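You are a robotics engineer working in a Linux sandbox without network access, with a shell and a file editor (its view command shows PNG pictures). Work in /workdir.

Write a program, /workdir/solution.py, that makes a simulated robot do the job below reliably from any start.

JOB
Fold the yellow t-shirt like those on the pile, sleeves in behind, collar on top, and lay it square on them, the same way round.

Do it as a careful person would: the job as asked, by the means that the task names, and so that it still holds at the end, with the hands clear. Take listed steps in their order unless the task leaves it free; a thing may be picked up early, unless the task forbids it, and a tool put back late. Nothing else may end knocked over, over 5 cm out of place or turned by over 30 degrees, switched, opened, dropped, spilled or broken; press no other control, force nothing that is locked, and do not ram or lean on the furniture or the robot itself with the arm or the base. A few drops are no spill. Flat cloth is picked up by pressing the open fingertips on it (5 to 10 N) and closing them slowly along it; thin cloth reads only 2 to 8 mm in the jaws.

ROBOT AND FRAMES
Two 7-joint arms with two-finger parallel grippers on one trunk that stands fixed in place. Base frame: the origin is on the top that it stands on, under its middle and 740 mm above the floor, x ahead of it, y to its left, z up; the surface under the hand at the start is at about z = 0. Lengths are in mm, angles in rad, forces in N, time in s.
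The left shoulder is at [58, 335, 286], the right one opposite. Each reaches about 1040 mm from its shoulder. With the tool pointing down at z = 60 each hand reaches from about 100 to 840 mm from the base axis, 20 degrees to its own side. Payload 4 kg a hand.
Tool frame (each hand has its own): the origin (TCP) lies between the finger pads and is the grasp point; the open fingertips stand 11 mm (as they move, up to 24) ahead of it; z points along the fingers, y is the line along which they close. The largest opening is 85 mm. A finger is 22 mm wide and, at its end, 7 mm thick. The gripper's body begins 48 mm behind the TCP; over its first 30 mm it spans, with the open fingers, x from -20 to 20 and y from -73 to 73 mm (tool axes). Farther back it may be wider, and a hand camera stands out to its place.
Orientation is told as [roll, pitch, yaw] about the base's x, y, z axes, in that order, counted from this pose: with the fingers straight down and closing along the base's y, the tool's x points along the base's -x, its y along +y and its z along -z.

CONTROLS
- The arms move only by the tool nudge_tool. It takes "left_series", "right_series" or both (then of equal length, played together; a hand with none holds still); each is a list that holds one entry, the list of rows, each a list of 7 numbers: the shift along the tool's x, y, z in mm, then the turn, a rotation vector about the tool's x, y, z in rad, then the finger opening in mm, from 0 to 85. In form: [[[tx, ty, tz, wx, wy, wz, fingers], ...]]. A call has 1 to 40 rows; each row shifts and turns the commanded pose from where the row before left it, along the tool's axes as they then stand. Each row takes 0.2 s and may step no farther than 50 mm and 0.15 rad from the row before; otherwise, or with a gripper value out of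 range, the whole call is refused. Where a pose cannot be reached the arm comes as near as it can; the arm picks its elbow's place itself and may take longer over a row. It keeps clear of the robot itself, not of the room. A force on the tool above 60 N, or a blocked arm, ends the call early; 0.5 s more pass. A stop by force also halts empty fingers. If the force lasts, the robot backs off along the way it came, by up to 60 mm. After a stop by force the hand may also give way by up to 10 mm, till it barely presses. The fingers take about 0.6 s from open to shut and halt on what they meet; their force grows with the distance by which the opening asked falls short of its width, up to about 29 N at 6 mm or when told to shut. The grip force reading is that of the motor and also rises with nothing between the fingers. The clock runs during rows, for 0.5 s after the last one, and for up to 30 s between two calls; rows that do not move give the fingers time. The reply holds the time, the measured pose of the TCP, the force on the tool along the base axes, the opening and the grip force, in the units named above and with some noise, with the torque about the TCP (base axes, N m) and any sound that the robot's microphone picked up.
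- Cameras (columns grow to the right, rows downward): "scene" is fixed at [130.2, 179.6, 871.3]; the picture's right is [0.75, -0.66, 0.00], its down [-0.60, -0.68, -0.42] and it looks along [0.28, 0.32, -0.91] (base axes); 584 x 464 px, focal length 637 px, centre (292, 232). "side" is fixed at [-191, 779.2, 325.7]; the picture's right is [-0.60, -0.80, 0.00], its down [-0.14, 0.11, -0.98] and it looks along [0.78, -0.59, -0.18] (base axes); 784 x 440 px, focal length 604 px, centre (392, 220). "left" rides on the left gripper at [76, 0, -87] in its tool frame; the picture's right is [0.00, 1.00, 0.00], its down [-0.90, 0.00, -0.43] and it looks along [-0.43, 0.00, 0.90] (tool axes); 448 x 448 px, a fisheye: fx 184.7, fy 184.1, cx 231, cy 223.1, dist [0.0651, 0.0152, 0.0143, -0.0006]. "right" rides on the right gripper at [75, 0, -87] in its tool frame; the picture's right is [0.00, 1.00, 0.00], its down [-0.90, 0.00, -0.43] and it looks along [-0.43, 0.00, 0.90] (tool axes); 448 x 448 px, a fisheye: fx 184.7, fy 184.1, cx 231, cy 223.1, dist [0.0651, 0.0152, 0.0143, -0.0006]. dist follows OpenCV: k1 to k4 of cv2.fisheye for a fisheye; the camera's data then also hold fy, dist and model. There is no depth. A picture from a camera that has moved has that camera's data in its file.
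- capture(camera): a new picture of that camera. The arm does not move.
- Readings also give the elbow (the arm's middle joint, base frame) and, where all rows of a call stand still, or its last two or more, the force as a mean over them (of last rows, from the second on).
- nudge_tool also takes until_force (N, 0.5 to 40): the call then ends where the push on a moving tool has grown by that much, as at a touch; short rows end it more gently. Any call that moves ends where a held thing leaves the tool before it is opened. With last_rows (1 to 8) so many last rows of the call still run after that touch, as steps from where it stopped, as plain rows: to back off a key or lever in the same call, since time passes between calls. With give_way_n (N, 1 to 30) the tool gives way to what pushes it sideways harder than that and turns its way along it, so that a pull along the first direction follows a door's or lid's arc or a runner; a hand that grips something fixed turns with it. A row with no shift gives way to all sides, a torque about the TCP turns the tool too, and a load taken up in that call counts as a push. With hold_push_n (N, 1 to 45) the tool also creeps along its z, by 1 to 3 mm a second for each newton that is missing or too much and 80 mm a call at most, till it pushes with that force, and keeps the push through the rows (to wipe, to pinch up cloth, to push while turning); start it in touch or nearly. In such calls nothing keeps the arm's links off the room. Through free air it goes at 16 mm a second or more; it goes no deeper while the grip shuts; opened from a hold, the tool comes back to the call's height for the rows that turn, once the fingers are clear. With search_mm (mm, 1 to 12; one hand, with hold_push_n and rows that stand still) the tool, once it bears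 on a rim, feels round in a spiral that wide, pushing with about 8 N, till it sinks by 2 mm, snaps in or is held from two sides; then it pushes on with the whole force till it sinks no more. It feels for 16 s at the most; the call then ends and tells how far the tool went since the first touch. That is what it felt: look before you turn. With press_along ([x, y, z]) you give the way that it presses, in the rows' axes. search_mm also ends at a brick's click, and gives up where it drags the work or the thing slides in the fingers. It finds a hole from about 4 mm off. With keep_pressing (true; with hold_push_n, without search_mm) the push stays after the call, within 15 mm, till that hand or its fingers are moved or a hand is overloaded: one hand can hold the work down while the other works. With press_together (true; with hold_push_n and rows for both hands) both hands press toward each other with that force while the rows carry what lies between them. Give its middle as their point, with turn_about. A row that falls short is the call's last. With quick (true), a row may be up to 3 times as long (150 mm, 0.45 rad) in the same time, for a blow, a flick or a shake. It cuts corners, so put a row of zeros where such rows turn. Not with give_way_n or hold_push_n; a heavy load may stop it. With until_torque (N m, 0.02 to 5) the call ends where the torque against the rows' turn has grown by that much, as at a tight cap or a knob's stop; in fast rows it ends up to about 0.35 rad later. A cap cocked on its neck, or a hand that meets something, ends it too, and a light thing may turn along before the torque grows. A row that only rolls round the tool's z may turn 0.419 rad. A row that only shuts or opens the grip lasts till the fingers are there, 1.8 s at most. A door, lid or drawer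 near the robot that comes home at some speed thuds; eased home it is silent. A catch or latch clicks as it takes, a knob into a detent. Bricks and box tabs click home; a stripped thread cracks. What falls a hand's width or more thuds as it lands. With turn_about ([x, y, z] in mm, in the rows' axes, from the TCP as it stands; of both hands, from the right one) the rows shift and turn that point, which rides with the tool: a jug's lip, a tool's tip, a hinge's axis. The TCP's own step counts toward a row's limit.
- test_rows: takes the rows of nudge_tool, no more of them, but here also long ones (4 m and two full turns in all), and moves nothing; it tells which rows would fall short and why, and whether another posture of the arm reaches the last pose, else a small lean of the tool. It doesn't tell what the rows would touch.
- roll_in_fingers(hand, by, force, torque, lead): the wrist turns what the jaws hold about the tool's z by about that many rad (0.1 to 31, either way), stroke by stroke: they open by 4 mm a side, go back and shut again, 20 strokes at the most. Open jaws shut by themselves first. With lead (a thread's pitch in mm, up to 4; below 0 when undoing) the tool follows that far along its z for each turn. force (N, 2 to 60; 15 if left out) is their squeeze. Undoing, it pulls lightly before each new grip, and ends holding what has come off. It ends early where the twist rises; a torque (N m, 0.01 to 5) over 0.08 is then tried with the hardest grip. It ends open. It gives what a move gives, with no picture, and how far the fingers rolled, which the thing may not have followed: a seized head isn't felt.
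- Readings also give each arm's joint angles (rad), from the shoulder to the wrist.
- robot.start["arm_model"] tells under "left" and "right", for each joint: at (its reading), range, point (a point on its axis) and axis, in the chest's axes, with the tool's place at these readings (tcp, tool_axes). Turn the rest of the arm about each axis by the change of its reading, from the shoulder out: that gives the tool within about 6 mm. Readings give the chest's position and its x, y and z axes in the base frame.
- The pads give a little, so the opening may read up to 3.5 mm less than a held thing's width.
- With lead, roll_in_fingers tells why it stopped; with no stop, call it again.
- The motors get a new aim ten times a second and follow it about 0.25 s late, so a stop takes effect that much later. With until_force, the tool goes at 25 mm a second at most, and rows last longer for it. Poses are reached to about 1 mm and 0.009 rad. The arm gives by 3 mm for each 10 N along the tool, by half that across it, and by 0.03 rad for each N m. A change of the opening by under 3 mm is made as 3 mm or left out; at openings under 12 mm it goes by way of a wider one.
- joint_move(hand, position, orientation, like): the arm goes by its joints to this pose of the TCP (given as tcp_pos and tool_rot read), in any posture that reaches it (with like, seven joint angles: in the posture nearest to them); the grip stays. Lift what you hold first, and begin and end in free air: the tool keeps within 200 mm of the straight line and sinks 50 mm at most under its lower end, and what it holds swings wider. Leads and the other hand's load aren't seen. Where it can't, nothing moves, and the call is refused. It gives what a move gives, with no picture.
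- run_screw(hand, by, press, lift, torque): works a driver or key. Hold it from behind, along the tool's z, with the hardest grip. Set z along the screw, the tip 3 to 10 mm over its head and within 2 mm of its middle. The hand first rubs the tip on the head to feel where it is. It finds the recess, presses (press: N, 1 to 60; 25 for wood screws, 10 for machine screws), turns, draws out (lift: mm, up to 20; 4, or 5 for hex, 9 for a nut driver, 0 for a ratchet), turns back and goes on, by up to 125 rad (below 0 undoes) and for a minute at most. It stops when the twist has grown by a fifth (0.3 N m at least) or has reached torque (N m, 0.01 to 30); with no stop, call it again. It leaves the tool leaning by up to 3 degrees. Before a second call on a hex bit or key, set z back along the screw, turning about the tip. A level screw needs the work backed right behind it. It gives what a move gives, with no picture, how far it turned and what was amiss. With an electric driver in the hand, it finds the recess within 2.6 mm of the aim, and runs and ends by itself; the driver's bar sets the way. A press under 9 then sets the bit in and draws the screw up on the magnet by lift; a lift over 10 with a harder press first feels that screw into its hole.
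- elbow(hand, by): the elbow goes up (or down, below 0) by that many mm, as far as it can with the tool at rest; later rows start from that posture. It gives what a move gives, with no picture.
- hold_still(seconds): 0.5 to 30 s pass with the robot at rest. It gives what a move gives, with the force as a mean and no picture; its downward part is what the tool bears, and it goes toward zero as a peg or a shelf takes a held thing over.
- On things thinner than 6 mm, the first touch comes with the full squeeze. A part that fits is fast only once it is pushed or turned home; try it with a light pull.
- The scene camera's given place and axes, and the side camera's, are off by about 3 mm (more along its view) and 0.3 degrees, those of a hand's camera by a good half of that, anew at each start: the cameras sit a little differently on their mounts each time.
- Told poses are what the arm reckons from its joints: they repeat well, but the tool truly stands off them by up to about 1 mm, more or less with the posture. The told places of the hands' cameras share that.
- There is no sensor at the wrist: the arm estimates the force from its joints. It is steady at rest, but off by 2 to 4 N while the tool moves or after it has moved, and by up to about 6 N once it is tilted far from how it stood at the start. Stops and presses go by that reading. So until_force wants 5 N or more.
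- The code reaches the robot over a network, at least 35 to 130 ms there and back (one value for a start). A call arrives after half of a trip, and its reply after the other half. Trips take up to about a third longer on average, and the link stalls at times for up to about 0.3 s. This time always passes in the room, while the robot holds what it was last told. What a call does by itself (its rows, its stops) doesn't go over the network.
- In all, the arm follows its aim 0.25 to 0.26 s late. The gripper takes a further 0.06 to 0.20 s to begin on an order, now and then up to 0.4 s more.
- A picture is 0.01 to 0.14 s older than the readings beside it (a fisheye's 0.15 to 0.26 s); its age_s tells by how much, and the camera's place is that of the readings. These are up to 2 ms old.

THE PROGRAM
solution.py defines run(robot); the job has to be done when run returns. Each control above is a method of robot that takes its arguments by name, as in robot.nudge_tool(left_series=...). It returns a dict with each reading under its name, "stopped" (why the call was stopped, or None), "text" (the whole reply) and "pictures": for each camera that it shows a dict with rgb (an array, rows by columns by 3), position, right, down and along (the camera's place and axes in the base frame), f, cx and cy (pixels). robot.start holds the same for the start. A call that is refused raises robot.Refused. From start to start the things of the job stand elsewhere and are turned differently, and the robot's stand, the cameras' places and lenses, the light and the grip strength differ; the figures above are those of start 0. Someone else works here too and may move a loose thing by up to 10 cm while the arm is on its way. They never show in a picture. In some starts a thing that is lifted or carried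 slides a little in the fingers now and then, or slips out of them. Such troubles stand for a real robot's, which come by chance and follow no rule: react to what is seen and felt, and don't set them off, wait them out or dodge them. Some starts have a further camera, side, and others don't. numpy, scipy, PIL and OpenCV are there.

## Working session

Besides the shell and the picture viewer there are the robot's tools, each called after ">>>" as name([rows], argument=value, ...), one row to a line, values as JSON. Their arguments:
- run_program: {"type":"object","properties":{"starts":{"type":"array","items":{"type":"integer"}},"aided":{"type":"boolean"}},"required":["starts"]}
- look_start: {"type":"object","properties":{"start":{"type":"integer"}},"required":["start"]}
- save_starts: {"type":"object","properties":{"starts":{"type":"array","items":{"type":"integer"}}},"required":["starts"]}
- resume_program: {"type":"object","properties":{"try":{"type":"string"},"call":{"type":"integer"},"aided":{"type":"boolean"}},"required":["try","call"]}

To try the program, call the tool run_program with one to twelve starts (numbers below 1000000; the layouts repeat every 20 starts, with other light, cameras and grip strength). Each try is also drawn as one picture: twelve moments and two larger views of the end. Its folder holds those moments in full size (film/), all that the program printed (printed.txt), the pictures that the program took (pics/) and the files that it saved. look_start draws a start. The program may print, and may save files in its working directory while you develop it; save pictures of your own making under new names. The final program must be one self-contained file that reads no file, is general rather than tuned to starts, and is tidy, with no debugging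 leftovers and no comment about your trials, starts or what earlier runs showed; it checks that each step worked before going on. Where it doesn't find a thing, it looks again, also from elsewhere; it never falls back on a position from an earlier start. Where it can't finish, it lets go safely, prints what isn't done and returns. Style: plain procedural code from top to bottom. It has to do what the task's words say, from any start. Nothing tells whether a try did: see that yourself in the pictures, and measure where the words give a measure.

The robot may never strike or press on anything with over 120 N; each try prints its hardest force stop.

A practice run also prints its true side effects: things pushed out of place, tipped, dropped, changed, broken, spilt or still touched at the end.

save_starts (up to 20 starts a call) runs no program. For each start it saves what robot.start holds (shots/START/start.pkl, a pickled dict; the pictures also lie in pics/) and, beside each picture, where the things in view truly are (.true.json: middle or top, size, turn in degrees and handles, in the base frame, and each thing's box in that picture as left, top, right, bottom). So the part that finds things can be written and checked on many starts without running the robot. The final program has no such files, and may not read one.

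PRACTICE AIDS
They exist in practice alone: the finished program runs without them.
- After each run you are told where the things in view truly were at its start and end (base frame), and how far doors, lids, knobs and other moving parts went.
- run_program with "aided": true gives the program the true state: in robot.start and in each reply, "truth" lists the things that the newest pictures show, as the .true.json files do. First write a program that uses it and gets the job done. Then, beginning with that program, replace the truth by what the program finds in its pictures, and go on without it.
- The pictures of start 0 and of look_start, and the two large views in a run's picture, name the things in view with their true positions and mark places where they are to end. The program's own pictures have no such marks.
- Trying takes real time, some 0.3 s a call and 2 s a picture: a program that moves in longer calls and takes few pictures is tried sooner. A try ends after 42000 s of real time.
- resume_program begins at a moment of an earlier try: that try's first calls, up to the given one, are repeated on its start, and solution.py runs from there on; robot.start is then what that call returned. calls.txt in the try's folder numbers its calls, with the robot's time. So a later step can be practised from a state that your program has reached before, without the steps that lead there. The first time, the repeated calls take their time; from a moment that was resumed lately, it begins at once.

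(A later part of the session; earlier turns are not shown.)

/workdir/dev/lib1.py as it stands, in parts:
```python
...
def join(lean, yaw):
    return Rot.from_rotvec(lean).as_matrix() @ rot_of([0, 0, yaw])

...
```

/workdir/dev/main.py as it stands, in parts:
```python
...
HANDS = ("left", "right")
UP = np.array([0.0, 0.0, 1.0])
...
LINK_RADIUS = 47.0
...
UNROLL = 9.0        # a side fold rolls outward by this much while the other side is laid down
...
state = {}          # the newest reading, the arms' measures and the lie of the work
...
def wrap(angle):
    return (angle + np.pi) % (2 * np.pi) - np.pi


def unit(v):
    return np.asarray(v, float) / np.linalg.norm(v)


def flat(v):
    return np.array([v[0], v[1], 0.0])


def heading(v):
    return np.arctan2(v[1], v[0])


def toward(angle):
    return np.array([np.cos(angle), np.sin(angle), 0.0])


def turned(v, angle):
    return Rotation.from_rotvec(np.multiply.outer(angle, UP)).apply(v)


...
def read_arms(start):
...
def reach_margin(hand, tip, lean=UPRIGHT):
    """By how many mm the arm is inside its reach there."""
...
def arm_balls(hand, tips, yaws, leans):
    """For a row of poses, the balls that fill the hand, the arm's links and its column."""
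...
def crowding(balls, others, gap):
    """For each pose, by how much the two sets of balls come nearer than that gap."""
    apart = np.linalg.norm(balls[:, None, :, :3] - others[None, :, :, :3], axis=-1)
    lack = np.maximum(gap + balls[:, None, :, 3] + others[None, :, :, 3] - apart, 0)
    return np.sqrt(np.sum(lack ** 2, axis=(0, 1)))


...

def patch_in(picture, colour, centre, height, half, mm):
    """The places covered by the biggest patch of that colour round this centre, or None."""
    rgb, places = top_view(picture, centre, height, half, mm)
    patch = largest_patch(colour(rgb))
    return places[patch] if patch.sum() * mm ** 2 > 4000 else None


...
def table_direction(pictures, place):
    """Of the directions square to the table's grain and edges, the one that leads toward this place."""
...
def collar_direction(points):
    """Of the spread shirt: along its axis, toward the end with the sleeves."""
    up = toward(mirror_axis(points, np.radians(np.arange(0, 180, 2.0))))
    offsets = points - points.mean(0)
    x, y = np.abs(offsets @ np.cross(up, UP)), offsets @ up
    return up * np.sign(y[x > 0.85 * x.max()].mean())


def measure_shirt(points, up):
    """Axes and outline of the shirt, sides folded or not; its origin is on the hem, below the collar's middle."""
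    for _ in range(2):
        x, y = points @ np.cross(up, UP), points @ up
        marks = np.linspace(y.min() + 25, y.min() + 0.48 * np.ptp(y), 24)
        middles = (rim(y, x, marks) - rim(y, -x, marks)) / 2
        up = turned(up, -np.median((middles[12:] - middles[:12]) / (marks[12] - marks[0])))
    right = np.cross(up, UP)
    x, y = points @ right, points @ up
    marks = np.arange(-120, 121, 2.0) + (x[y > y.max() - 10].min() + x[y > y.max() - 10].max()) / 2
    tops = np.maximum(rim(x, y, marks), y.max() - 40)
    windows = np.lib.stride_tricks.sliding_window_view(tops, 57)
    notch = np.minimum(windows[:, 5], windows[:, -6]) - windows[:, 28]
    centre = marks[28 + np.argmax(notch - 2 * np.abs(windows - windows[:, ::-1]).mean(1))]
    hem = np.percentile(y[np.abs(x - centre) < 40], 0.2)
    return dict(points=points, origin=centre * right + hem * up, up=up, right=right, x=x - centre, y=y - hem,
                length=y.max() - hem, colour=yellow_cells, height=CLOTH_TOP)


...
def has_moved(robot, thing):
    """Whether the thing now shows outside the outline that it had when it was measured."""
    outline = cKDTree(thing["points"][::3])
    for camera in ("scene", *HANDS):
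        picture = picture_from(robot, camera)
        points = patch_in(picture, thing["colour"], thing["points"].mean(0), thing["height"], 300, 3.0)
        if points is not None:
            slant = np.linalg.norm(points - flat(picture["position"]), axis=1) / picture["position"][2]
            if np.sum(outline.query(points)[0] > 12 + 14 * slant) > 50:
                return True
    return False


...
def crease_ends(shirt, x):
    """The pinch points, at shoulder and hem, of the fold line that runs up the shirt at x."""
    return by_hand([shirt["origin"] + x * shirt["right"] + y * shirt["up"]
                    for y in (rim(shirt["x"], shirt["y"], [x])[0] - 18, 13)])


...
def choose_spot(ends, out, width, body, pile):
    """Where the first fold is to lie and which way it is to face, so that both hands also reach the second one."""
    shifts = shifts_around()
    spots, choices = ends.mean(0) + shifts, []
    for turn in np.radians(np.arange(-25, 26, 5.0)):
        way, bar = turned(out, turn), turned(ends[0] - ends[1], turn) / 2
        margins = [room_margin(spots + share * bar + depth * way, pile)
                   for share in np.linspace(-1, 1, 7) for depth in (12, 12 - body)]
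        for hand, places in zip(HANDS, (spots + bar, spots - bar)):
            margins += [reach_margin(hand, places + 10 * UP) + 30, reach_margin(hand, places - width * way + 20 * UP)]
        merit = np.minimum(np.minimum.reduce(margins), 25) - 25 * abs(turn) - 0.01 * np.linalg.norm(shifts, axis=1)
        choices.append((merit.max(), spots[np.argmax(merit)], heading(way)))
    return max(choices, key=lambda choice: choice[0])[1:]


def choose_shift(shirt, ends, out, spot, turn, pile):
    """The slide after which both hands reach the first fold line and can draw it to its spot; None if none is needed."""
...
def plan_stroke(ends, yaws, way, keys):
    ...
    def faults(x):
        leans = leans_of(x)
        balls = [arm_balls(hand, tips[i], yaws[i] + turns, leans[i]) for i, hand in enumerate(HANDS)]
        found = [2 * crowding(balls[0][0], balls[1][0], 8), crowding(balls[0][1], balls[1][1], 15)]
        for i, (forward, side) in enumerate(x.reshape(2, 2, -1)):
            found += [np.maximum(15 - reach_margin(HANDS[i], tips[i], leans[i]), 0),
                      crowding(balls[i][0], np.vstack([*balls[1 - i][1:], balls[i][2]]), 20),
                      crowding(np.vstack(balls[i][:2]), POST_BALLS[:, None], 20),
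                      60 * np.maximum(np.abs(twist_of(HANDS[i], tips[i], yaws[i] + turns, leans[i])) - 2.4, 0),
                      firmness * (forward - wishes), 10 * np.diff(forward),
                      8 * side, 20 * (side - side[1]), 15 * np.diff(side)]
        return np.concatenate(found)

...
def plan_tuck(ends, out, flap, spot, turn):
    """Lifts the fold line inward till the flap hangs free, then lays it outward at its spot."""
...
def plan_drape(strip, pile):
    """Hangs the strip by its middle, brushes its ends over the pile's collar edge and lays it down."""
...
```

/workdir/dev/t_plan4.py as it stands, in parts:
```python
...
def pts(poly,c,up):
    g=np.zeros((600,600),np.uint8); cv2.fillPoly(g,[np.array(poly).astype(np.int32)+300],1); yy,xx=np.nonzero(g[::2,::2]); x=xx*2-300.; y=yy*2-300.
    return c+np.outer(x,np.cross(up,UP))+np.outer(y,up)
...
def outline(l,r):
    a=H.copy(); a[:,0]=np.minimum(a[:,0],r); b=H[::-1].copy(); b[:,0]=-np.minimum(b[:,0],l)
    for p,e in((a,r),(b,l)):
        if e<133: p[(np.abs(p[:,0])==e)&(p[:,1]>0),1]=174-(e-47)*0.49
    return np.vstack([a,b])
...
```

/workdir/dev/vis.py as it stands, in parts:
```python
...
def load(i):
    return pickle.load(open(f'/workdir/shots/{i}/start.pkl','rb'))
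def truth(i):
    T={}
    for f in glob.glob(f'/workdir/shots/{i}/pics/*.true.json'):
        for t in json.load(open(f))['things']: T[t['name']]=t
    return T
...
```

```bash
cd /workdir; cat dev/t_plan4.py; echo ------; cat dev/t_gaps.py; echo ------; cat dev/t_replay.py; echo -----; cut -c1-260 runs/014_start123/log.txt | grep -v '^T' | head -120
```

```text
import sys, time; sys.path.insert(0,'/workdir/dev')
import numpy as np
from vis import load, truth
exec(open('/workdir/dev/main.py').read())
def pts(poly,c,up):
    g=np.zeros((600,600),np.uint8); cv2.fillPoly(g,[np.array(poly).astype(np.int32)+300],1); yy,xx=np.nonzero(g[::2,::2]); x=xx*2-300.; y=yy*2-300.
    return c+np.outer(x,np.cross(up,UP))+np.outer(y,up)
H=np.array([(133,-178),(133,25),(170,8),(213,80),(133,132),(47,174),(25,164),(0,162)])
def outline(l,r):
    a=H.copy(); a[:,0]=np.minimum(a[:,0],r); b=H[::-1].copy(); b[:,0]=-np.minimum(b[:,0],l)
    for p,e in((a,r),(b,l)):
        if e<133: p[(np.abs(p[:,0])==e)&(p[:,1]>0),1]=174-(e-47)*0.49
    return np.vstack([a,b])
def report(tag,st,verbose=False):
    T={h:[np.array(c) for c in zip(*st[h])] for h in HANDS}; B=[arm_balls(h,*T[h]) for h in HANDS]
    gap=lambda a,b:(np.linalg.norm(a[:,None,:,:3]-b[None,:,:,:3],axis=-1)-a[:,None,:,3]-b[None,:,:,3]).min()
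    s=f'  {tag}: hands {gap(B[0][0],B[1][0]):.0f} arms {gap(B[0][1],B[1][1]):.0f}'
    for h in (state['near'],state['far']):
        i=HANDS.index(h); bar=np.array([unit(a-b) for a,b in zip(T[state['near']][0],T[state['far']][0])]); side=np.sum(T[h][2]*bar,1)
        way=np.cross(bar,UP); way*=np.sign((T[h][0][-2]-T[h][0][-5])@way[-2]); fw=np.sum(T[h][2]*way,1)
        tw=[abs(twist_of(h,*p)) for p in st[h]]
        s+=f' | reach {reach_margin(h,T[h][0],T[h][2]).min():.0f} arm {gap(B[i][0],np.vstack([*B[1-i][1:],B[i][2]])):.0f} post {gap(np.vstack(B[i][:2]),POST_BALLS[:,None]):.0f} side {side[1]:.2f}>{side[-2]:.2f} fw {fw[-2]:.2f} tw {max(tw):.1f}'
    print(s)
for i in map(int,sys.argv[1:] or range(20)):
    s=load(i); read_arms(s); T=truth(i)
    sh=T['yellow t-shirt']; c=flat(sh['centre']); sign=np.sign(c[1])
    state["near"], state["far"] = HANDS if sign > 0 else HANDS[::-1]
    A,Bp=unit((1, sign, 0)), unit((1, -sign, 0)); state['along']=table_direction([s['pictures'][n] for n in ('scene',*HANDS)],c)
    up=unit(flat(sh['neck'])-c)
    p=T.get('folded blue t-shirt') or dict(centre=[111,145,30],yaw=143)
    pu=toward(np.radians(p['yaw']+90)); pile=dict(middle=flat(p['centre']),up=pu,right=np.cross(pu,UP),width=163,length=176,top=40)
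    P=pts(outline(300,300),c,up); shirt=measure_shirt(P,collar_direction(P))
    state["feet"] = [np.zeros(3), *(flat(state[hand]["shoulder"]) for hand in HANDS)]
    across = np.vstack([*state["feet"], shirt["points"]]) @ np.cross(UP, state["along"])
    state["table"] = (min(across.min(), across[:3].min() - LINK_RADIUS), max(across.max(), across[:3].max() + LINK_RADIUS))
    half=72.5; cr=half-UNROLL; log=''; goal=None
    for _ in range(3):
        side=min((-1,1), key=lambda side: side * shirt["right"] @ state["along"]); out=side*shirt['right']; ends=crease_ends(shirt,side*cr)
        goal=goal or choose_spot(ends,out,2*half-UNROLL,cr+133,pile); spot,turn=goal[0],wrap(goal[1]-heading(out)); shift=choose_shift(shirt,ends,out,spot,turn,pile)
        if shift is None: break
        log+=f' shift {shift@A:.0f},{shift@Bp:.0f}'; c=c+shift; shirt=measure_shirt(pts(outline(300,300),c,up),up)
    if 0: print(i,'A' if sign>0 else 'B',f'spot {spot@A:.0f},{spot@Bp:.0f} turn {np.degrees(turn):.0f}',log, f'b range {(shirt["points"]@Bp).min():.0f} {(shirt["points"]@Bp).max():.0f}',end='')
    if 0: report('t1',plan_tuck(ends,out,213-cr,spot,turn))
    up=turned(up,turn); c=spot+12*turned(out,turn)+turned(c-ends.mean(0),turn)
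    shirt=measure_shirt(pts(outline(*((cr,300) if side<0 else (300,cr))),c,up),up); out=-side*shirt['right']; ends=crease_ends(shirt,-side*half)
    if 0: print(f'  folded b range {(shirt["points"]@Bp).min():.0f} {(shirt["points"]@Bp).max():.0f}',end='')
    if 0: report('t2',plan_tuck(ends,out,213-half,ends.mean(0)+8*out,0.0))
    strip=measure_shirt(pts(outline(half,half),c+20*out,up),up)
    for INSET in (38,):
        st=plan_drape(strip,pile); e=[(st[h][-2][0]-pile['middle'])@pile['right'] for h in HANDS]; report(f'{i} {INSET} {np.round(e)}',st)
------
import sys; sys.path.insert(0,'/workdir/dev')
__name__='x'
exec(open('/workdir/dev/t_replay.py').read())
for run in sys.argv[1:]:
    strip,pile=replay(run); st=plan_drape(strip,pile); G=gaps(st); far=state['far']; near=state['near']
    d=np.linalg.norm(flat(st[far][1][0]+st[near][1][0])/2-flat(state[near]['shoulder']))
    print(int(run.split('start')[1])%20,'pinch dist %.0f'%d,'gap start %.0f carry %.0f pile %.0f'%(G[:5].min(),G[5:11].min(),G[11:].min()),'max lean',*['%.2f'%max(np.linalg.norm(p[2]) for p in st[h]) for h in (near,far)],'reach',*['%.0f'%min(reach_margin(h,p[0],p[2]) for p in st[h]) for h in (near,far)])
------
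import sys, re; sys.path.insert(0,'/workdir/dev')
src=open('/workdir/dev/t_plan4.py').read()
exec(src[:src.index('for i in map')])
def replay(run):
    n=int(run.split('start')[1]); s=load(n%20); read_arms(s)
    import os
    f=f'/workdir/runs/{run}/log.txt'; log=open(f if os.path.exists(f) else f'/workdir/runs/{run}/printed.txt').read()
    m=re.findall(r'# look_at_shirt origin \[(.*?)\] up (\S+)',log)[-1]; o=flat(np.array(m[0].split(),float)); up=toward(np.radians(float(m[1])))
    m=re.findall(r'# look_at_pile middle \[(.*?)\] dir (\S+)',log)[-1]; pu=toward(np.radians(float(m[1])+90))
    pile=dict(middle=flat(np.array(m[0].split(),float)),up=pu,right=np.cross(pu,UP),width=166,length=178,top=39)
    state["near"], state["far"] = HANDS if o[1] > 0 else HANDS[::-1]
    return measure_shirt(pts(outline(73,73),o+178*up,up),up),pile
def gaps(st):
    T={h:[np.array(c) for c in zip(*st[h])] for h in HANDS}; B=[arm_balls(h,*T[h]) for h in HANDS]
    g=lambda a,b:(np.linalg.norm(a[:,None,:,:3]-b[None,:,:,:3],axis=-1)-a[:,None,:,3]-b[None,:,:,3]).min((0,1))
    return np.minimum(np.minimum(g(B[0][1],B[1][1]),g(B[0][0],B[1][1])),g(B[1][0],B[0][1]))
if __name__=='__main__':
  for run in sys.argv[1:]:
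    strip,pile=replay(run); st=plan_drape(strip,pile); G=gaps(st)
    for k in range(1,8): print(k,*[f'{h[0]} {st[h][k][0].round()} lean {st[h][k][2][:2].round(2)} reach {reach_margin(h,st[h][k][0],st[h][k][2]):.0f} wrist {wrist_and_elbow(h,st[h][k][0],st[h][k][2])[0].round()}' for h in HANDS],'gap',G[k].round())
-----
# cwd /workdir/runs/014_start123 ['scene', 'right', 'left', 'side']
# PAR shirt
[0.0] run<run real 0 | l [539, -64, 290] y3.14 l0.00 Fz0.0 w85.1 q137=0.7,-0.0,2.5 | r [429, -523, 316] y3.14 l0.00 Fz0.0 w85.1 q137=-0.1,0.5,-2.5
[4.4] move<look_over<pile_height real 7 | l [338, -124, 219] y-1.02 l0.00 Fz0.0 w85.1 q137=1.3,0.4,0.2 | r [428, -524, 316] y3.14 l0.00 Fz0.2 w85.1 q137=-0.1,0.5,-2.5
[5.4] look_over<pile_height<look_at_pile real 7 | l [338, -124, 219] y-1.02 l0.00 Fz-0.5 w85.1 q137=1.2,0.4,0.2 | r [428, -524, 316] y3.14 l0.00 Fz-0.1 w85.1 q137=-0.1,0.5,-2.5
[6.8] move<look_over<pile_height real 9 | l [236, -14, 219] y-1.10 l0.01 Fz1.4 w85.1 q137=1.4,0.4,0.1 | r [429, -523, 316] y3.14 l0.00 Fz0.1 w85.1 q137=-0.1,0.5,-2.5
[7.9] look_over<pile_height<look_at_pile real 10 | l [236, -14, 219] y-1.10 l0.00 Fz1.3 w85.1 q137=1.4,0.4,0.1 | r [428, -524, 316] y3.14 l0.00 Fz0.1 w85.1 q137=-0.1,0.5,-2.5
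[8.7] move<look_over<look_at_pile real 11 | l [237, -15, 211] y-1.10 l0.00 Fz2.7 w85.1 q137=1.4,0.4,0.1 | r [428, -524, 316] y3.14 l0.00 Fz0.0 w85.1 q137=-0.1,0.5,-2.5
[9.8] look_over<look_at_pile<do_job real 12 | l [237, -15, 211] y-1.10 l0.00 Fz2.6 w85.1 q137=1.4,0.4,0.1 | r [428, -524, 316] y3.14 l0.00 Fz0.1 w85.1 q137=-0.1,0.5,-2.5
# look_at_pile middle [271. -80.] dir -247.4 size 166 178 top 30
[11.4] move<park<look_at_shirt real 13 | l [343, 48, 201] y-0.79 l0.01 Fz0.7 w85.1 q137=1.2,0.5,0.2 | r [428, -524, 316] y3.14 l0.00 Fz0.2 w85.1 q137=-0.1,0.5,-2.5
[16.4] move<look_over<look_at_shirt real 16 | l [343, 48, 201] y-0.79 l0.01 Fz0.7 w85.1 q137=1.2,0.5,0.2 | r [422, -400, 289] y-0.18 l0.00 Fz0.2 w85.1 q137=-0.2,0.0,0.0
[17.4] look_over<look_at_shirt<do_job real 17 | l [343, 48, 201] y-0.79 l0.01 Fz0.6 w85.1 q137=1.2,0.5,0.2 | r [422, -400, 290] y-0.19 l0.00 Fz-0.1 w85.1 q137=-0.2,0.0,0.0
# look_at_shirt origin [ 615. -282.] up -132.9 len 348 L [131. 133. 152.] R [131. 132. 153.] max 212 210
# choose_shift [-80.   0.   0.]
[20.1] move<slide<fold_sides real 21 | l [343, 48, 201] y-0.79 l0.01 Fz0.7 w85.1 q137=1.2,0.5,0.2 | r [412, -409, -7] y-0.01 l0.00 Fz-0.4 w85.1 q137=-0.2,0.0,0.2
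[23.0] slide<fold_sides<do_job real 59 | l [343, 48, 201] y-0.79 l0.01 Fz0.7 w85.1 q137=1.2,0.5,0.2 | r [334, -410, -11] y-0.01 l0.01 Fz8.0 w85.7 q137=-0.3,-0.0,0.3
[24.0] move<slide<fold_sides real 66 | l [343, 48, 201] y-0.79 l0.01 Fz0.6 w85.1 q137=1.2,0.5,0.2 | r [332, -410, 66] y-0.01 l0.01 Fz-1.4 w85.1 q137=-0.3,-0.0,0.3
[25.7] move<look_over<look_at_shirt real 67 | l [343, 48, 201] y-0.79 l0.01 Fz0.8 w85.1 q137=1.2,0.5,0.2 | r [344, -394, 290] y-0.22 l0.00 Fz-2.1 w85.1 q137=-0.2,0.0,0.0
[26.8] look_over<look_at_shirt<fold_sides real 67 | l [343, 48, 201] y-0.79 l0.01 Fz0.6 w85.1 q137=1.2,0.5,0.2 | r [344, -394, 289] y-0.22 l0.01 Fz-1.9 w85.1 q137=-0.2,0.0,0.0
# look_at_shirt origin [ 538. -282.] up -132.9 len 347 L [131. 133. 154.] R [131. 131. 151.] max 212 209
# choose_shift None
[30.9] move<take_hold<fold_sides real 72 | l [343, 48, 201] y-0.79 l0.01 Fz0.8 w85.1 q137=1.2,0.5,0.2 | r [275, -470, 100] y0.82 l0.06 Fz-0.4 w35.6 q137=-0.7,0.0,1.6
[33.9] move<take_hold<fold_sides real 74 | l [484, -248, 100] y-2.32 l0.07 Fz0.8 w35.6 q137=0.9,0.1,1.4 | r [275, -470, 100] y0.82 l0.06 Fz-0.6 w35.6 q137=-0.7,0.0,1.6
[34.9] move<take_hold<fold_sides real 74 | l [482, -249, 51] y-2.32 l0.07 Fz1.7 w35.6 q137=0.9,0.1,1.4 | r [275, -471, 50] y0.82 l0.08 Fz0.4 w35.6 q137=-0.7,-0.0,1.7
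# has_moved True
[37.4] move<let_go<take_hold real 76 | l [483, -248, 100] y-2.32 l0.07 Fz1.3 w27.5 q137=0.9,0.1,1.4 | r [276, -471, 100] y0.83 l0.07 Fz-0.4 w27.5 q137=-0.7,-0.0,1.6
# take_hold (False, [27.5, 27.5])
[40.5] move<park<look_at_shirt real 78 | l [344, 48, 199] y-0.79 l0.00 Fz0.1 w85.1 q137=1.2,0.5,0.2 | r [276, -471, 100] y0.83 l0.07 Fz-0.5 w27.5 q137=-0.7,-0.0,1.6
[43.0] move<look_over<look_at_shirt real 79 | l [344, 48, 199] y-0.79 l0.00 Fz-0.3 w85.1 q137=1.2,0.5,0.2 | r [345, -394, 290] y-0.22 l0.00 Fz-0.4 w85.1 q137=-0.3,-0.1,0.0
[44.0] look_over<look_at_shirt<fold_sides real 79 | l [344, 48, 199] y-0.79 l0.00 Fz-0.2 w85.1 q137=1.2,0.5,0.2 | r [345, -394, 289] y-0.22 l0.00 Fz-0.3 w85.1 q137=-0.3,-0.1,0.0
# look_at_shirt origin [ 538. -283.] up -133.0 len 346 L [131. 132. 154.] R [131. 132. 153.] max 211 209
# choose_shift None
[48.1] move<take_hold<fold_sides real 84 | l [344, 48, 199] y-0.79 l0.00 Fz-0.2 w85.1 q137=1.2,0.5,0.2 | r [276, -472, 100] y0.82 l0.06 Fz-0.3 w35.6 q137=-0.6,0.0,1.6
[51.2] move<take_hold<fold_sides real 86 | l [483, -249, 99] y-2.32 l0.07 Fz0.5 w35.6 q137=0.9,0.1,1.4 | r [276, -472, 100] y0.82 l0.06 Fz-0.4 w35.6 q137=-0.6,0.0,1.6
[52.4] move<take_hold<fold_sides real 86 | l [483, -249, 51] y-2.32 l0.06 Fz-1.2 w35.6 q137=0.9,0.1,1.4 | r [275, -471, 50] y0.82 l0.07 Fz1.9 w35.6 q137=-0.7,-0.0,1.7
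[53.5] move<take_hold<fold_sides real 89 | l [482, -249, 7] y-2.32 l0.07 Fz0.2 w35.6 q137=0.9,0.1,1.4 | r [276, -471, 8] y0.82 l0.08 Fz0.2 w35.6 q137=-0.7,-0.1,1.7
[62.0] take_hold<fold_sides<do_job real 254 | l [483, -251, 2] y-2.32 l0.08 Fz7.5 w4.0 q137=0.9,0.1,1.4 | r [277, -472, 3] y0.82 l0.07 Fz7.3 w4.0 q137=-0.7,-0.1,1.7
# take_hold (True, [4.0, 4.0])
[64.8] move<follow<fold_sides real 319 | l [593, -353, 136] y-2.32 l0.50 Fz0.1 w4.0 q137=0.9,0.1,1.4 | r [388, -575, 139] y0.82 l0.06 Fz-0.6 w4.0 q137=-0.7,0.0,1.6
# follow (True, 5, [4.0, 4.0])
[68.8] move<follow<fold_sides real 415 | l [342, -199, 11] y-1.88 l0.31 Fz0.7 w4.0 q137=1.4,0.3,0.8 | r [248, -487, 9] y1.26 l0.12 Fz-0.5 w4.0 q137=-1.0,-0.2,2.2
# follow (True, 11, [4.0, 4.0])
[71.2] move<let_go<fold_sides real 444 | l [328, -195, 95] y-1.88 l0.25 Fz-0.2 w28.1 q137=1.4,0.3,0.8 | r [234, -484, 96] y1.26 l0.13 Fz-0.4 w28.1 q137=-1.1,-0.2,2.3
[73.9] move<park<look_at_shirt real 446 | l [344, 48, 199] y-0.78 l0.01 Fz0.9 w85.1 q137=1.3,0.6,0.2 | r [235, -484, 95] y1.26 l0.13 Fz-0.4 w28.1 q137=-1.1,-0.2,2.3
[76.3] settle<park<look_at_shirt real 449 | l [344, 48, 199] y-0.78 l0.00 Fz1.6 w85.1 q137=0.8,-0.0,-0.0 | r [234, -484, 95] y1.26 l0.13 Fz-0.5 w28.1 q137=-1.1,-0.2,2.3
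[79.3] move<look_over<look_at_shirt real 451 | l [344, 48, 199] y-0.78 l0.00 Fz1.7 w85.1 q137=0.8,-0.0,-0.0 | r [331, -368, 288] y-0.15 l0.00 Fz-0.8 w85.1 q137=-0.7,-0.5,0.1
[80.3] look_over<look_at_shirt<fold_sides real 452 | l [344, 48, 199] y-0.78 l0.00 Fz1.7 w85.1 q137=0.8,-0.0,-0.0 | r [331, -368, 289] y-0.15 l0.00 Fz-0.7 w85.1 q137=-0.7,-0.5,0.1
# look_at_shirt origin [ 395. -201.] up -108.4 len 348 L [132. 132. 155.] R [67. 67. 65.] max 212 68
[85.9] move<take_hold<fold_sides real 459 | l [344, 48, 199] y-0.78 l0.00 Fz1.5 w85.1 q137=0.8,-0.0,-0.0 | r [365, -523, 100] y-1.90 l0.00 Fz-1.1 w36.4 q137=-0.7,-0.1,-1.4
[88.3] move<take_hold<fold_sides real 461 | l [460, -236, 100] y-1.90 l0.05 Fz-0.1 w36.4 q137=0.9,-0.3,0.9 | r [364, -523, 100] y-1.89 l0.00 Fz-1.1 w36.4 q137=-0.7,-0.1,-1.4
[89.2] move<take_hold<fold_sides real 462 | l [460, -236, 50] y-1.88 l0.07 Fz-0.4 w36.4 q137=0.8,-0.3,0.9 | r [365, -521, 50] y-1.89 l0.00 Fz1.1 w36.4 q137=-0.6,-0.1,-1.4
# has_moved True
[91.4] move<let_go<take_hold real 464 | l [460, -236, 100] y-1.90 l0.05 Fz0.0 w28.4 q137=0.9,-0.3,0.9 | r [364, -523, 100] y-1.89 l0.00 Fz0.6 w28.4 q137=-0.7,-0.2,-1.4
# take_hold (False, [28.4, 28.4])
[94.5] move<park<look_at_shirt real 467 | l [343, 47, 199] y-0.78 l0.01 Fz-0.4 w84.8 q137=0.7,-0.1,-0.0 | r [364, -523, 100] y-1.89 l0.00 Fz0.5 w28.4 q137=-0.7,-0.2,-1.4
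[97.7] move<look_over<look_at_shirt real 469 | l [343, 47, 199] y-0.78 l0.01 Fz-0.7 w84.8 q137=0.7,-0.1,-0.0 | r [306, -367, 290] y-0.15 l0.00 Fz0.2 w84.8 q137=-0.7,-0.4,0.1
[98.8] look_over<look_at_shirt<fold_sides real 470 | l [343, 47, 199] y-0.78 l0.01 Fz-0.4 w84.8 q137=0.7,-0.1,-0.0 | r [306, -367, 290] y-0.15 l0.00 Fz0.8 w84.8 q137=-0.7,-0.4,0.1
# look_at_shirt origin [ 394. -200.] up -108.4 len 348 L [133. 134. 157.] R [67. 67. 63.] max 213 67
[103.7] move<take_hold<fold_sides real 476 | l [343, 47, 199] y-0.78 l0.01 Fz-0.5 w84.8 q137=0.7,-0.1,-0.0 | r [363, -522, 100] y-1.90 l0.01 Fz0.3 w36.4 q137=-0.7,-0.2,-1.4
[106.8] move<take_hold<fold_sides real 479 | l [459, -234, 101] y-1.89 l0.06 Fz0.8 w36.4 q137=0.9,-0.3,0.9 | r [363, -522, 99] y-1.90 l0.01 Fz0.4 w36.4 q137=-0.7,-0.2,-1.4
[108.5] move<take_hold<fold_sides real 481 | l [458, -236, 50] y-1.89 l0.06 Fz1.7 w36.4 q137=0.9,-0.3,0.9 | r [363, -522, 50] y-1.89 l0.00 Fz0.2 w36.4 q137=-0.7,-0.1,-1.4
[109.6] move<take_hold<fold_sides real 486 | l [459, -235, 8] y-1.90 l0.06 Fz1.1 w36.4 q137=0.9,-0.3,0.9 | r [363, -523, 8] y-1.90 l0.00 Fz-0.1 w36.4 q137=-0.7,-0.1,-1.5
[119.3] take_hold<fold_sides<do_job real 703 | l [459, -237, 3] y-1.90 l0.06 Fz8.1 w5.6 q137=0.8,-0.3,0.9 | r [364, -523, 3] y-1.90 l0.00 Fz7.5 w5.2 q137=-0.7,-0.1,-1.5
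# take_hold (True, [5.6, 5.2])
[121.9] move<follow<fold_sides real 760 | l [343, -196, 127] y-1.89 l0.04 Fz1.3 w3.6 q137=0.9,-0.3,0.7 | r [248, -485, 130] y-1.90 l0.01 Fz-2.0 w4.9 q137=-0.8,-0.2,-1.2
# follow (True, 5, [3.6, 4.9])
[124.8] move<follow<fold_sides real 823 | l [467, -238, 11] y-1.89 l0.16 Fz-0.2 w3.2 q137=0.8,-0.3,1.0 | r [370, -524, 9] y-1.89 l0.30 Fz-0.3 w4.9 q137=-0.6,-0.1,-1.5
# follow (True, 11, [3.2, 4.9])
[127.2] move<let_go<fold_sides real 844 | l [480, -243, 95] y-1.90 l0.10 Fz-0.1 w28.4 q137=0.8,-0.3,0.9 | r [384, -530, 95] y-1.89 l0.24 Fz-0.2 w27.5 q137=-0.6,-0.1,-1.5
[129.7] move<park<look_at_shirt real 845 | l [342, 48, 199] y-0.77 l0.01 Fz-0.2 w85.1 q137=0.7,-0.1,-0.0 | r [385, -530, 95] y-1.89 l0.25 Fz-0.5 w27.5 q137=-0.6,-0.1,-1.5
[133.5] move<look_over<look_at_shirt real 847 | l [343, 47, 198] y-0.78 l0.00 Fz-0.4 w85.1 q137=0.7,-0.1,-0.0 | r [267, -348, 288] y-0.09 l0.01 Fz-0.1 w85.1 q137=-0.7,-0.5,0.2
[134.5] look_over<look_at_shirt<fold_sides real 848 | l [343, 47, 198] y-0.78 l0.00 Fz-0.4 w85.1 q137=0.7,-0.1,-0.0 | r [267, -348, 288] y-0.09 l0.01 Fz-0.1 w84.8 q137=-0.7,-0.5,0.2
# look_at_shirt origin [ 424. -209.] up -109.6 len 348 L [64. 66. 69.] R [76. 78. 79.] max 69 80
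[136.8] move<park<do_job real 850 | l [343, 47, 198] y-0.78 l0.00 Fz-0.3 w85.1 q137=0.7,-0.1,-0.0 | r [342, -614, 201] y-0.79 l0.00 Fz0.3 w85.1 q137=-1.0,-0.2,-0.1
[138.9] move<look_over<look_at_pile real 851 | l [238, -12, 211] y-1.09 l0.01 Fz-0.3 w85.1 q137=0.9,-0.2,-0.1 | r [342, -614, 201] y-0.78 l0.01 Fz0.2 w84.8 q137=-0.9,-0.2,-0.1
[139.9] look_over<look_at_pile<do_job real 851 | l [237, -12, 211] y-1.09 l0.01 Fz-0.2 w85.1 q137=0.9,-0.2,-0.1 | r [342, -614, 201] y-0.78 l0.01 Fz0.1 w84.8 q137=-0.9,-0.2,-0.1
# look_at_pile middle [271. -80.] dir -247.2 size 166 178 top 30
[148.5] move<park<take_hold real 863 | l [343, 48, 201] y-0.79 l0.00 Fz0.3 w85.1 q137=0.7,-0.1,-0.0 | r [342, -614, 201] y-0.78 l0.01 Fz0.0 w84.8 q137=-0.9,-0.2,-0.1
[150.6] move<take_hold<lay_on_pile real 864 | l [343, 47, 200] y-0.79 l0.00 Fz-0.4 w85.1 q137=0.7,-0.1,-0.0 | r [402, -376, 101] y-0.35 l0.32 Fz1.1 w44.5 q137=-0.5,-0.4,-0.3
[154.1] move<take_hold<lay_on_pile real 866 | l [328, -348, 100] y-0.34 l0.31 Fz-0.7 w43.9 q137=1.3,0.1,-1.0 | r [402, -376, 100] y-0.35 l0.32 Fz0.9 w44.5 q137=-0.5,-0.4,-0.3
[155.8] move<take_hold<lay_on_pile real 867 | l [324, -349, 50] y-0.34 l0.31 Fz-0.1 w43.9 q137=1.4,0.2,-1.0 | r [400, -376, 51] y-0.34 l0.33 Fz1.1 w44.5 q137=-0.4,-0.3,-0.3
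# has_moved False
[157.0] move<take_hold<lay_on_pile real 873 | l [326, -349, 8] y-0.35 l0.31 Fz2.1 w43.9 q137=1.4,0.2,-1.0 | r [400, -376, 8] y-0.34 l0.34 Fz0.0 w44.5 q137=-0.4,-0.3,-0.4
[166.5] take_hold<lay_on_pile<do_job real 1136 | l [328, -351, 7] y-0.35 l0.32 Fz7.5 w6.5 q137=1.4,0.2,-1.0 | r [400, -375, 7] y-0.34 l0.33 Fz7.6 w7.6 q137=-0.4,-0.3,-0.4
# take_hold (True, [6.5, 7.6])
[167.5] move<follow<lay_on_pile real 1168 | l [325, -347, 34] y-0.34 l0.32 Fz-0.5 w6.5 q137=1.4,0.1,-1.0 | r [400, -375, 36] y-0.35 l0.31 Fz-1.2 w7.6 q137=-0.4,-0.3,-0.3
# follow (True, 2, [6.5, 7.6])
[169.6] move<follow<lay_on_pile real 1234 | l [396, -310, 203] y-0.25 l0.57 Fz-16.5 w6.5 q137=1.4,0.3,-1.1 | r [425, -373, 209] y-0.39 l0.34 Fz-1.4 w7.6 q137=-0.2,-0.3,-0.6
    !! [170] the right upper arm leant on something, up to 93 N
    !! [170] stopped in row 8 (right hand): the arm was blocked (upper arm on the other arm); the commanded pose is now the measured one
[170.2] move<follow<lay_on_pile real 1251 | l [402, -311, 209] y-0.25 l0.59 Fz1.1 w6.5 q137=1.4,0.3,-1.1 | r [427, -371, 207] y-0.38 l0.34 Fz-0.2 w7.6 q137=-0.2,-0.3,-0.6
    !! [170] the right upper arm leant on something, up to 59 N
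    !! [170] stopped in row 1 (right hand): the arm was blocked (upper arm on the other arm); the commanded pose is now the measured one
[172.2] move<follow<lay_on_pile real 1306 | l [277, -231, 213] y-0.67 l0.33 Fz-0.7 w5.9 q137=1.4,0.1,-0.7 | r [338, -282, 213] y-0.67 l0.32 Fz1.6 w7.6 q137=-0.3,-0.3,-0.7
[173.4] move<follow<lay_on_pile real 1340 | l [255, -174, 213] y-0.84 l0.32 Fz0.2 w5.9 q137=1.3,0.0,-0.6 | r [308, -235, 214] y-0.84 l0.33 Fz0.6 w7.6 q137=-0.2,-0.3,-0.9
[174.7] move<follow<lay_on_pile real 1376 | l [232, -118, 214] y-1.01 l0.32 Fz-0.2 w5.9 q137=1.2,-0.0,-0.4 | r [275, -185, 213] y-1.01 l0.33 Fz0.3 w7.6 q137=-0.1,-0.4,-1.1
[175.8] move<follow<lay_on_pile real 1408 | l [211, -62, 214] y-1.17 l0.32 Fz0.6 w5.9 q137=1.1,-0.1,-0.1 | r [241, -136, 213] y-1.17 l0.33 Fz-0.9 w7.2 q137=-0.1,-0.4,-1.3
[176.9] move<follow<lay_on_pile real 1428 | l [144, -90, 214] y-1.17 l0.32 Fz0.7 w5.9 q137=1.3,-0.2,-0.4 | r [176, -163, 213] y-1.17 l0.34 Fz-0.4 w7.2 q137=-0.1,-0.4,-1.2
# follow (True, 10, [5.9, 7.2])
[181.2] move<follow<lay_on_pile real 1504 | l [319, -19, 50] y-1.17 l0.39 Fz6.8 w5.9 q137=0.3,-0.5,0.6 | r [349, -91, 49] y-1.18 l0.49 Fz8.6 w8.5 q137=0.2,-0.3,-1.6
# follow (True, 17, [5.9, 8.5])
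# has_moved False
[185.4] move<let_go<lay_on_pile real 1548 | l [328, -12, 126] y-1.18 l0.33 Fz0.4 w28.1 q137=0.3,-0.5,0.5 | r [360, -87, 128] y-1.17 l0.44 Fz-0.3 w28.1 q137=0.2,-0.3,-1.6
[186.6] move<misfit<do_job real 1549 | l [328, -12, 126] y-1.18 l0.33 Fz0.3 w28.1 q137=0.3,-0.5,0.5 | r [431, -158, 189] y-1.17 l0.44 Fz1.0 w28.1 q137=0.0,-0.3,-1.5
[190.3] move<park<misfit real 1551 | l [328, -12, 126] y-1.18 l0.33 Fz0.3 w28.1 q137=0.3,-0.5,0.5 | r [345, -612, 202] y-0.78 l0.01 Fz-0.2 w85.1 q137=-0.9,-0.1,-0.0
[192.1] move<park<misfit real 1552 | l [344, 47, 201] y-0.78 l0.01 Fz-0.2 w85.1 q137=0.6,-0.3,-0.1 | r [345, -612, 202] y-0.78 l0.01 Fz0.0 w85.1 q137=-0.9,-0.1,-0.0
[193.4] move<look_over<misfit real 1553 | l [236, -12, 218] y-1.10 l0.01 Fz0.4 w85.1 q137=0.8,-0.4,-0.1 | r [345, -612, 202] y-0.78 l0.01 Fz-0.1 w85.1 q137=-0.9,-0.1,-0.0
[194.4] look_over<misfit<do_job real 1553 | l [236, -12, 218] y-1.10 l0.01 Fz0.7 w85.1 q137=0.8,-0.4,-0.1 | r [345, -612, 202] y-0.78 l0.01 Fz-0.2 w85.1 q137=-0.9,-0.1,-0.0
# misfit [3. 8. 2. 3.]
[196.5] move<look_over<do_job real 1555 | l [199, -117, 220] y-1.26 l0.00 Fz-0.8 w85.1 q137=1.0,-0.4,-0.2 | r [345, -612, 202] y-0.78 l0.01 Fz-0.1 w85.1 q137=-0.9,-0.1,-0.0
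[197.5] look_over<do_job<run real 1556 | l [199, -117, 220] y-1.26 l0.00 Fz-1.0 w85.1 q137=1.0,-0.4,-0.2 | r [345, -612, 202] y-0.78 l0.01 Fz-0.1 w85.1 q137=-0.9,-0.1,-0.0
[200.1] move<look_over<do_job real 1558 | l [272, 86, 219] y-0.86 l0.00 Fz0.8 w85.1 q137=0.6,-0.3,-0.0 | r [345, -612, 202] y-0.78 l0.01 Fz-0.1 w85.1 q137=-0.9,-0.1,-0.0
[201.1] look_over<do_job<run real 1558 | l [272, 86, 219] y-0.86 l0.00 Fz0.8 w85.1 q137=0.6,-0.3,-0.0 | r [345, -612, 202] y-0.78 l0.01 Fz-0.3 w85.1 q137=-0.9,-0.1,-0.0
[203.3] move<look_over<do_job real 1560 | l [140, 36, 219] y-1.31 l0.00 Fz0.4 w85.1 q137=0.8,-0.5,-0.1 | r [345, -612, 202] y-0.78 l0.01 Fz-0.2 w85.1 q137=-0.9,-0.1,-0.0
[204.3] look_over<do_job<run real 1560 | l [140, 36, 219] y-1.31 l0.00 Fz0.3 w85.1 q137=0.8,-0.5,-0.1 | r [345, -612, 202] y-0.78 l0.01 Fz0.1 w85.1 q137=-0.9,-0.1,-0.0
```

```bash
cd /workdir; cp dev/main.py dev/old/main_014.py
python - <<'E'
import re
p='/workdir/dev/main.py'; s=open(p).read()
def rep(a,b):
    global s
    assert s.count(a)==1,(s.count(a),a)
    s=s.replace(a,b)
# patch threshold
rep('''def patch_in(picture, colour, centre, height, half, mm):''','''def patch_in(picture, colour, centre, height, half, mm, least=4000):''')
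rep('''return places[patch] if patch.sum() * mm ** 2 > 4000 else None''','''return places[patch] if patch.sum() * mm ** 2 > least else None''')
rep('''thing["points"].mean(0), thing["height"], 300, 3.0)''','''thing["points"].mean(0), thing["height"], 300, 3.0, 700)''')
rep('''    hem = np.percentile(y[np.abs(x - centre) < 40], 0.2)
''','''    off = np.abs(x - centre)
    hem = np.percentile(y[off < off.min() + 40], 0.2)
''')
open(p,'w').write(s)
E
cat > dev/t_plan5.py <<'E'
import sys; sys.path.insert(0,'/workdir/dev')
src=open('/workdir/dev/t_plan4.py').read()
exec(src[:src.index('for i in map')])
def gaps(st):
    T={h:[np.array(c) for c in zip(*st[h])] for h in HANDS}; B=[arm_balls(h,*T[h]) for h in HANDS]
    g=lambda a,b:(np.linalg.norm(a[:,None,:,:3]-b[None,:,:,:3],axis=-1)-a[:,None,:,3]-b[None,:,:,3]).min((0,1))
    return np.minimum(np.minimum(g(B[0][1],B[1][1]),g(B[0][0],B[1][1])),g(B[1][0],B[0][1]))
def rch(st): return '/'.join('%.0f'%min(reach_margin(h,p[0],p[2]) for p in st[h][1:-1]) for h in (state['near'],state['far']))
def ml(st): return '/'.join('%.2f'%max(np.linalg.norm(p[2]) for p in st[h]) for h in (state['near'],state['far']))
def one(i):
    s=load(i); read_arms(s); T=truth(i)
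    sh=T['yellow t-shirt']; c=flat(sh['centre']); sign=np.sign(c[1])
    state["near"], state["far"] = HANDS if sign > 0 else HANDS[::-1]
    A,Bp=unit((1, sign, 0)), unit((1, -sign, 0)); state['along']=table_direction([s['pictures'][n] for n in ('scene',*HANDS)],c)
    up=unit(flat(sh['neck'])-c)
    p=T.get('folded blue t-shirt') or dict(centre=[111,145,30],yaw=143)
    pu=toward(np.radians(p['yaw']+90)); pile=dict(middle=flat(p['centre']),up=pu,right=np.cross(pu,UP),width=166,length=178,top=38)
    P=pts(outline(300,300),c,up); shirt=measure_shirt(P,collar_direction(P))
    state["feet"] = [np.zeros(3), *(flat(state[hand]["shoulder"]) for hand in HANDS)]
    across = np.vstack([*state["feet"], shirt["points"]]) @ np.cross(UP, state["along"])
    state["table"] = (min(across.min(), across[:3].min() - LINK_RADIUS), max(across.max(), across[:3].max() + LINK_RADIUS))
    half=73; cr=half-UNROLL; log=''; goal=None
    for _ in range(3):
        side=min((-1,1), key=lambda side: side * shirt["right"] @ state["along"]); out=side*shirt['right']; ends=crease_ends(shirt,side*cr)
        goal=goal or choose_spot(ends,out,2*half-UNROLL,cr+133,pile); spot,turn=goal[0],wrap(goal[1]-heading(out)); shift=choose_shift(shirt,ends,out,spot,turn,pile)
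        if shift is None: break
        log+=f' shift {shift@A:.0f},{shift@Bp:.0f}'; c=c+shift; shirt=measure_shirt(pts(outline(300,300),c,up),up)
    o=f"{i:2d} {'A' if sign>0 else 'B'} spot {spot@A:.0f},{spot@Bp:.0f} turn {np.degrees(turn):3.0f}"
    st=plan_tuck(ends,out,213-cr,spot,turn); o+=f' | t1 gap {gaps(st).min():.0f} reach {rch(st)}'
    up=turned(up,turn); c=spot+6*turned(out,turn)+turned(c-ends.mean(0),turn)
    shirt=measure_shirt(pts(outline(*((cr,300) if side<0 else (300,cr))),c,up),up); out=-side*shirt['right']; ends=crease_ends(shirt,-side*half)
    st=plan_tuck(ends,out,213-half,ends.mean(0)+8*out,0.0); o+=f' | t2 gap {gaps(st).min():.0f} reach {rch(st)}'
    strip=measure_shirt(pts(outline(half,half),c+20*out,up),up)
    st=plan_drape(strip,pile); G=gaps(st); near=state['near']
    d=np.linalg.norm(flat(st['left'][1][0]+st['right'][1][0])/2-flat(state[near]['shoulder']))
    o+=f' | dist {d:.0f} gaps {G[:5].min():.0f} {G[5:11].min():.0f} {G[11:].min():.0f} reach {rch(st)} lean {ml(st)}'+log
    return o
if __name__=='__main__':
    from multiprocessing import Pool
    with Pool(4) as P:
        for o in P.map(one,list(map(int,sys.argv[1:] or range(20)))): print(o)
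E
nproc; OMP_NUM_THREADS=1 python dev/t_plan5.py
```

```text
2
 0 A spot 431,63 turn -25 | t1 gap 192 reach 15/15 | t2 gap 227 reach 59/15 | dist 360 gaps 31 53 20 reach 15/54 lean 0.61/0.23 shift -62,51
 1 A spot 423,90 turn -25 | t1 gap 166 reach 15/15 | t2 gap 224 reach 57/15 | dist 373 gaps 70 107 96 reach 14/102 lean 0.49/0.34 shift -11,147
 2 A spot 433,75 turn -10 | t1 gap 213 reach 15/15 | t2 gap 226 reach 62/15 | dist 369 gaps 51 94 114 reach 15/84 lean 0.49/0.34 shift -0,124
 3 B spot 455,-40 turn  25 | t1 gap 157 reach 14/15 | t2 gap 201 reach 72/15 | dist 312 gaps 18 25 155 reach 23/44 lean 0.50/0.35 shift -62,-51
 4 B spot 427,86 turn  20 | t1 gap 208 reach 15/15 | t2 gap 225 reach 62/15 | dist 376 gaps 63 83 110 reach 24/15 lean 0.48/0.35
 5 A spot 414,122 turn -15 | t1 gap 195 reach 15/15 | t2 gap 221 reach 60/15 | dist 391 gaps 87 97 20 reach 15/114 lean 0.50/0.38 shift -34,45
 6 B spot 433,83 turn  15 | t1 gap 216 reach 15/15 | t2 gap 226 reach 68/15 | dist 379 gaps 54 108 152 reach 39/51 lean 0.50/0.36
 7 A spot 425,86 turn -25 | t1 gap 177 reach 15/15 | t2 gap 224 reach 58/15 | dist 372 gaps 51 83 100 reach 15/75 lean 0.54/0.26 shift -40,175
 8 A spot 425,85 turn -10 | t1 gap 205 reach 15/15 | t2 gap 225 reach 59/15 | dist 372 gaps 55 58 24 reach 15/84 lean 0.46/0.35 shift -28,40
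 9 A spot 415,111 turn -25 | t1 gap 149 reach 15/15 | t2 gap 221 reach 54/15 | dist 382 gaps 76 103 62 reach 15/92 lean 0.57/0.25 shift -51,175
10 A spot 431,80 turn   0 | t1 gap 254 reach 15/15 | t2 gap 226 reach 62/15 | dist 373 gaps 43 69 82 reach 15/62 lean 0.62/0.24 shift -11,68
11 B spot 421,84 turn  10 | t1 gap 210 reach 15/15 | t2 gap 224 reach 63/15 | dist 373 gaps 54 107 145 reach 95/15 lean 0.54/0.59 shift 96,17
12 A spot 424,90 turn  -5 | t1 gap 199 reach 15/15 | t2 gap 224 reach 57/15 | dist 374 gaps 65 75 32 reach 23/95 lean 0.52/0.32 shift -23,113
13 B spot 431,84 turn  20 | t1 gap 200 reach 15/15 | t2 gap 225 reach 65/15 | dist 378 gaps 54 101 153 reach 102/15 lean 0.58/0.31 shift 28,-17
14 B spot 424,97 turn  25 | t1 gap 171 reach 15/15 | t2 gap 223 reach 62/15 | dist 382 gaps 68 115 130 reach 103/14 lean 0.36/0.67 shift 215,23
15 B spot 430,78 turn  15 | t1 gap 209 reach 15/15 | t2 gap 225 reach 63/15 | dist 373 gaps 56 97 163 reach 38/15 lean 0.38/0.46
16 A spot 431,65 turn -20 | t1 gap 208 reach 15/15 | t2 gap 227 reach 60/15 | dist 361 gaps 45 87 106 reach 14/83 lean 0.52/0.34 shift -6,164
17 A spot 427,87 turn -10 | t1 gap 203 reach 15/15 | t2 gap 225 reach 60/15 | dist 375 gaps 68 124 120 reach 15/56 lean 0.26/0.40 shift -17,74
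18 B spot 435,80 turn  20 | t1 gap 206 reach 15/15 | t2 gap 226 reach 71/15 | dist 379 gaps 49 63 96 reach 106/17 lean 0.50/0.36 shift -57,-23
19 A spot 432,74 turn -20 | t1 gap 207 reach 15/15 | t2 gap 226 reach 63/15 | dist 369 gaps 47 83 63 reach 15/79 lean 0.46/0.32 shift -45,91
```

```bash
cd /workdir; python - <<'E'
p='/workdir/dev/main.py'; s=open(p).read()
def rep(a,b):
    global s
    assert s.count(a)==1,(s.count(a),a)
    s=s.replace(a,b)
rep('''        for hand, places in zip(HANDS, (spots + bar, spots - bar)):
''','''        margins.append(np.linalg.norm(spots - width / 2 * way - flat(state[state["near"]]["shoulder"]), axis=1) - 345)
        for hand, places in zip(HANDS, (spots + bar, spots - bar)):
''')
rep('''crowding(balls[0][1], balls[1][1], 15)]''','''crowding(balls[0][1], balls[1][1], 45)]''')
rep('''                      crowding(balls[i][0], np.vstack([*balls[1 - i][1:], balls[i][2]]), 20),
''','''                      crowding(balls[i][0], balls[1 - i][1], 45),
                      crowding(balls[i][0], np.vstack([balls[0][2], balls[1][2]]), 20),
''')
open(p,'w').write(s)
E
OMP_NUM_THREADS=1 python dev/t_plan5.py
```

```text
 0 A spot 431,86 turn -25 | t1 gap 199 reach 15/15 | t2 gap 225 reach 67/15 | dist 378 gaps 45 51 45 reach 15/72 lean 0.59/0.34 shift -62,51
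 1 A spot 423,90 turn -25 | t1 gap 166 reach 15/15 | t2 gap 224 reach 57/15 | dist 373 gaps 52 94 97 reach 14/93 lean 0.49/0.34 shift -11,147
 2 A spot 433,86 turn -10 | t1 gap 211 reach 15/15 | t2 gap 226 reach 68/15 | dist 378 gaps 47 95 114 reach 15/84 lean 0.49/0.34 shift -17,130
 3 B spot 438,68 turn  15 | t1 gap 213 reach 15/15 | t2 gap 227 reach 64/15 | dist 369 gaps 45 82 155 reach 24/77 lean 0.48/0.37 shift -57,0
 4 B spot 427,86 turn  20 | t1 gap 208 reach 15/15 | t2 gap 225 reach 62/15 | dist 376 gaps 45 64 110 reach 24/15 lean 0.48/0.35
 5 A spot 414,122 turn -15 | t1 gap 195 reach 15/15 | t2 gap 221 reach 60/15 | dist 391 gaps 87 97 45 reach 15/114 lean 0.49/0.35 shift -34,45
 6 B spot 433,83 turn  15 | t1 gap 216 reach 15/15 | t2 gap 226 reach 68/15 | dist 379 gaps 45 97 156 reach 39/49 lean 0.48/0.37
 7 A spot 430,91 turn -25 | t1 gap 179 reach 15/15 | t2 gap 225 reach 65/15 | dist 380 gaps 45 76 94 reach 15/66 lean 0.55/0.24 shift -40,175
 8 A spot 431,90 turn -10 | t1 gap 206 reach 15/15 | t2 gap 225 reach 64/15 | dist 379 gaps 47 49 44 reach 15/77 lean 0.46/0.40 shift -40,40
 9 A spot 415,111 turn -25 | t1 gap 149 reach 15/15 | t2 gap 221 reach 54/15 | dist 382 gaps 76 103 62 reach 15/92 lean 0.57/0.25 shift -51,175
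10 A spot 431,92 turn   0 | t1 gap 206 reach 15/15 | t2 gap 225 reach 69/15 | dist 382 gaps 45 68 79 reach 15/61 lean 0.62/0.23 shift -28,74
11 B spot 433,84 turn  10 | t1 gap 209 reach 15/15 | t2 gap 226 reach 71/15 | dist 380 gaps 45 101 144 reach 95/15 lean 0.55/0.60 shift 96,17
12 A spot 424,90 turn  -5 | t1 gap 199 reach 15/15 | t2 gap 224 reach 57/15 | dist 374 gaps 45 56 46 reach 15/86 lean 0.50/0.32 shift -23,113
13 B spot 425,90 turn  20 | t1 gap 194 reach 15/15 | t2 gap 224 reach 65/15 | dist 379 gaps 45 93 153 reach 99/15 lean 0.58/0.31 shift 23,-11
14 B spot 424,97 turn  25 | t1 gap 171 reach 15/15 | t2 gap 223 reach 62/15 | dist 382 gaps 47 97 130 reach 99/14 lean 0.36/0.67 shift 215,23
15 B spot 436,84 turn  15 | t1 gap 212 reach 15/15 | t2 gap 226 reach 70/15 | dist 380 gaps 49 92 162 reach 38/15 lean 0.39/0.47
16 A spot 448,71 turn -25 | t1 gap 221 reach 15/15 | t2 gap 229 reach 84/15 | dist 380 gaps 45 52 106 reach 14/72 lean 0.53/0.33 shift -6,164
17 A spot 422,93 turn -10 | t1 gap 200 reach 15/15 | t2 gap 224 reach 59/15 | dist 376 gaps 58 116 120 reach 15/55 lean 0.25/0.40 shift -23,79
18 B spot 430,86 turn  20 | t1 gap 202 reach 15/15 | t2 gap 225 reach 70/15 | dist 380 gaps 45 50 96 reach 104/15 lean 0.48/0.36 shift -57,-23
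19 A spot 449,68 turn -25 | t1 gap 210 reach 15/15 | t2 gap 229 reach 85/15 | dist 379 gaps 45 60 60 reach 15/67 lean 0.49/0.30 shift -40,96
```

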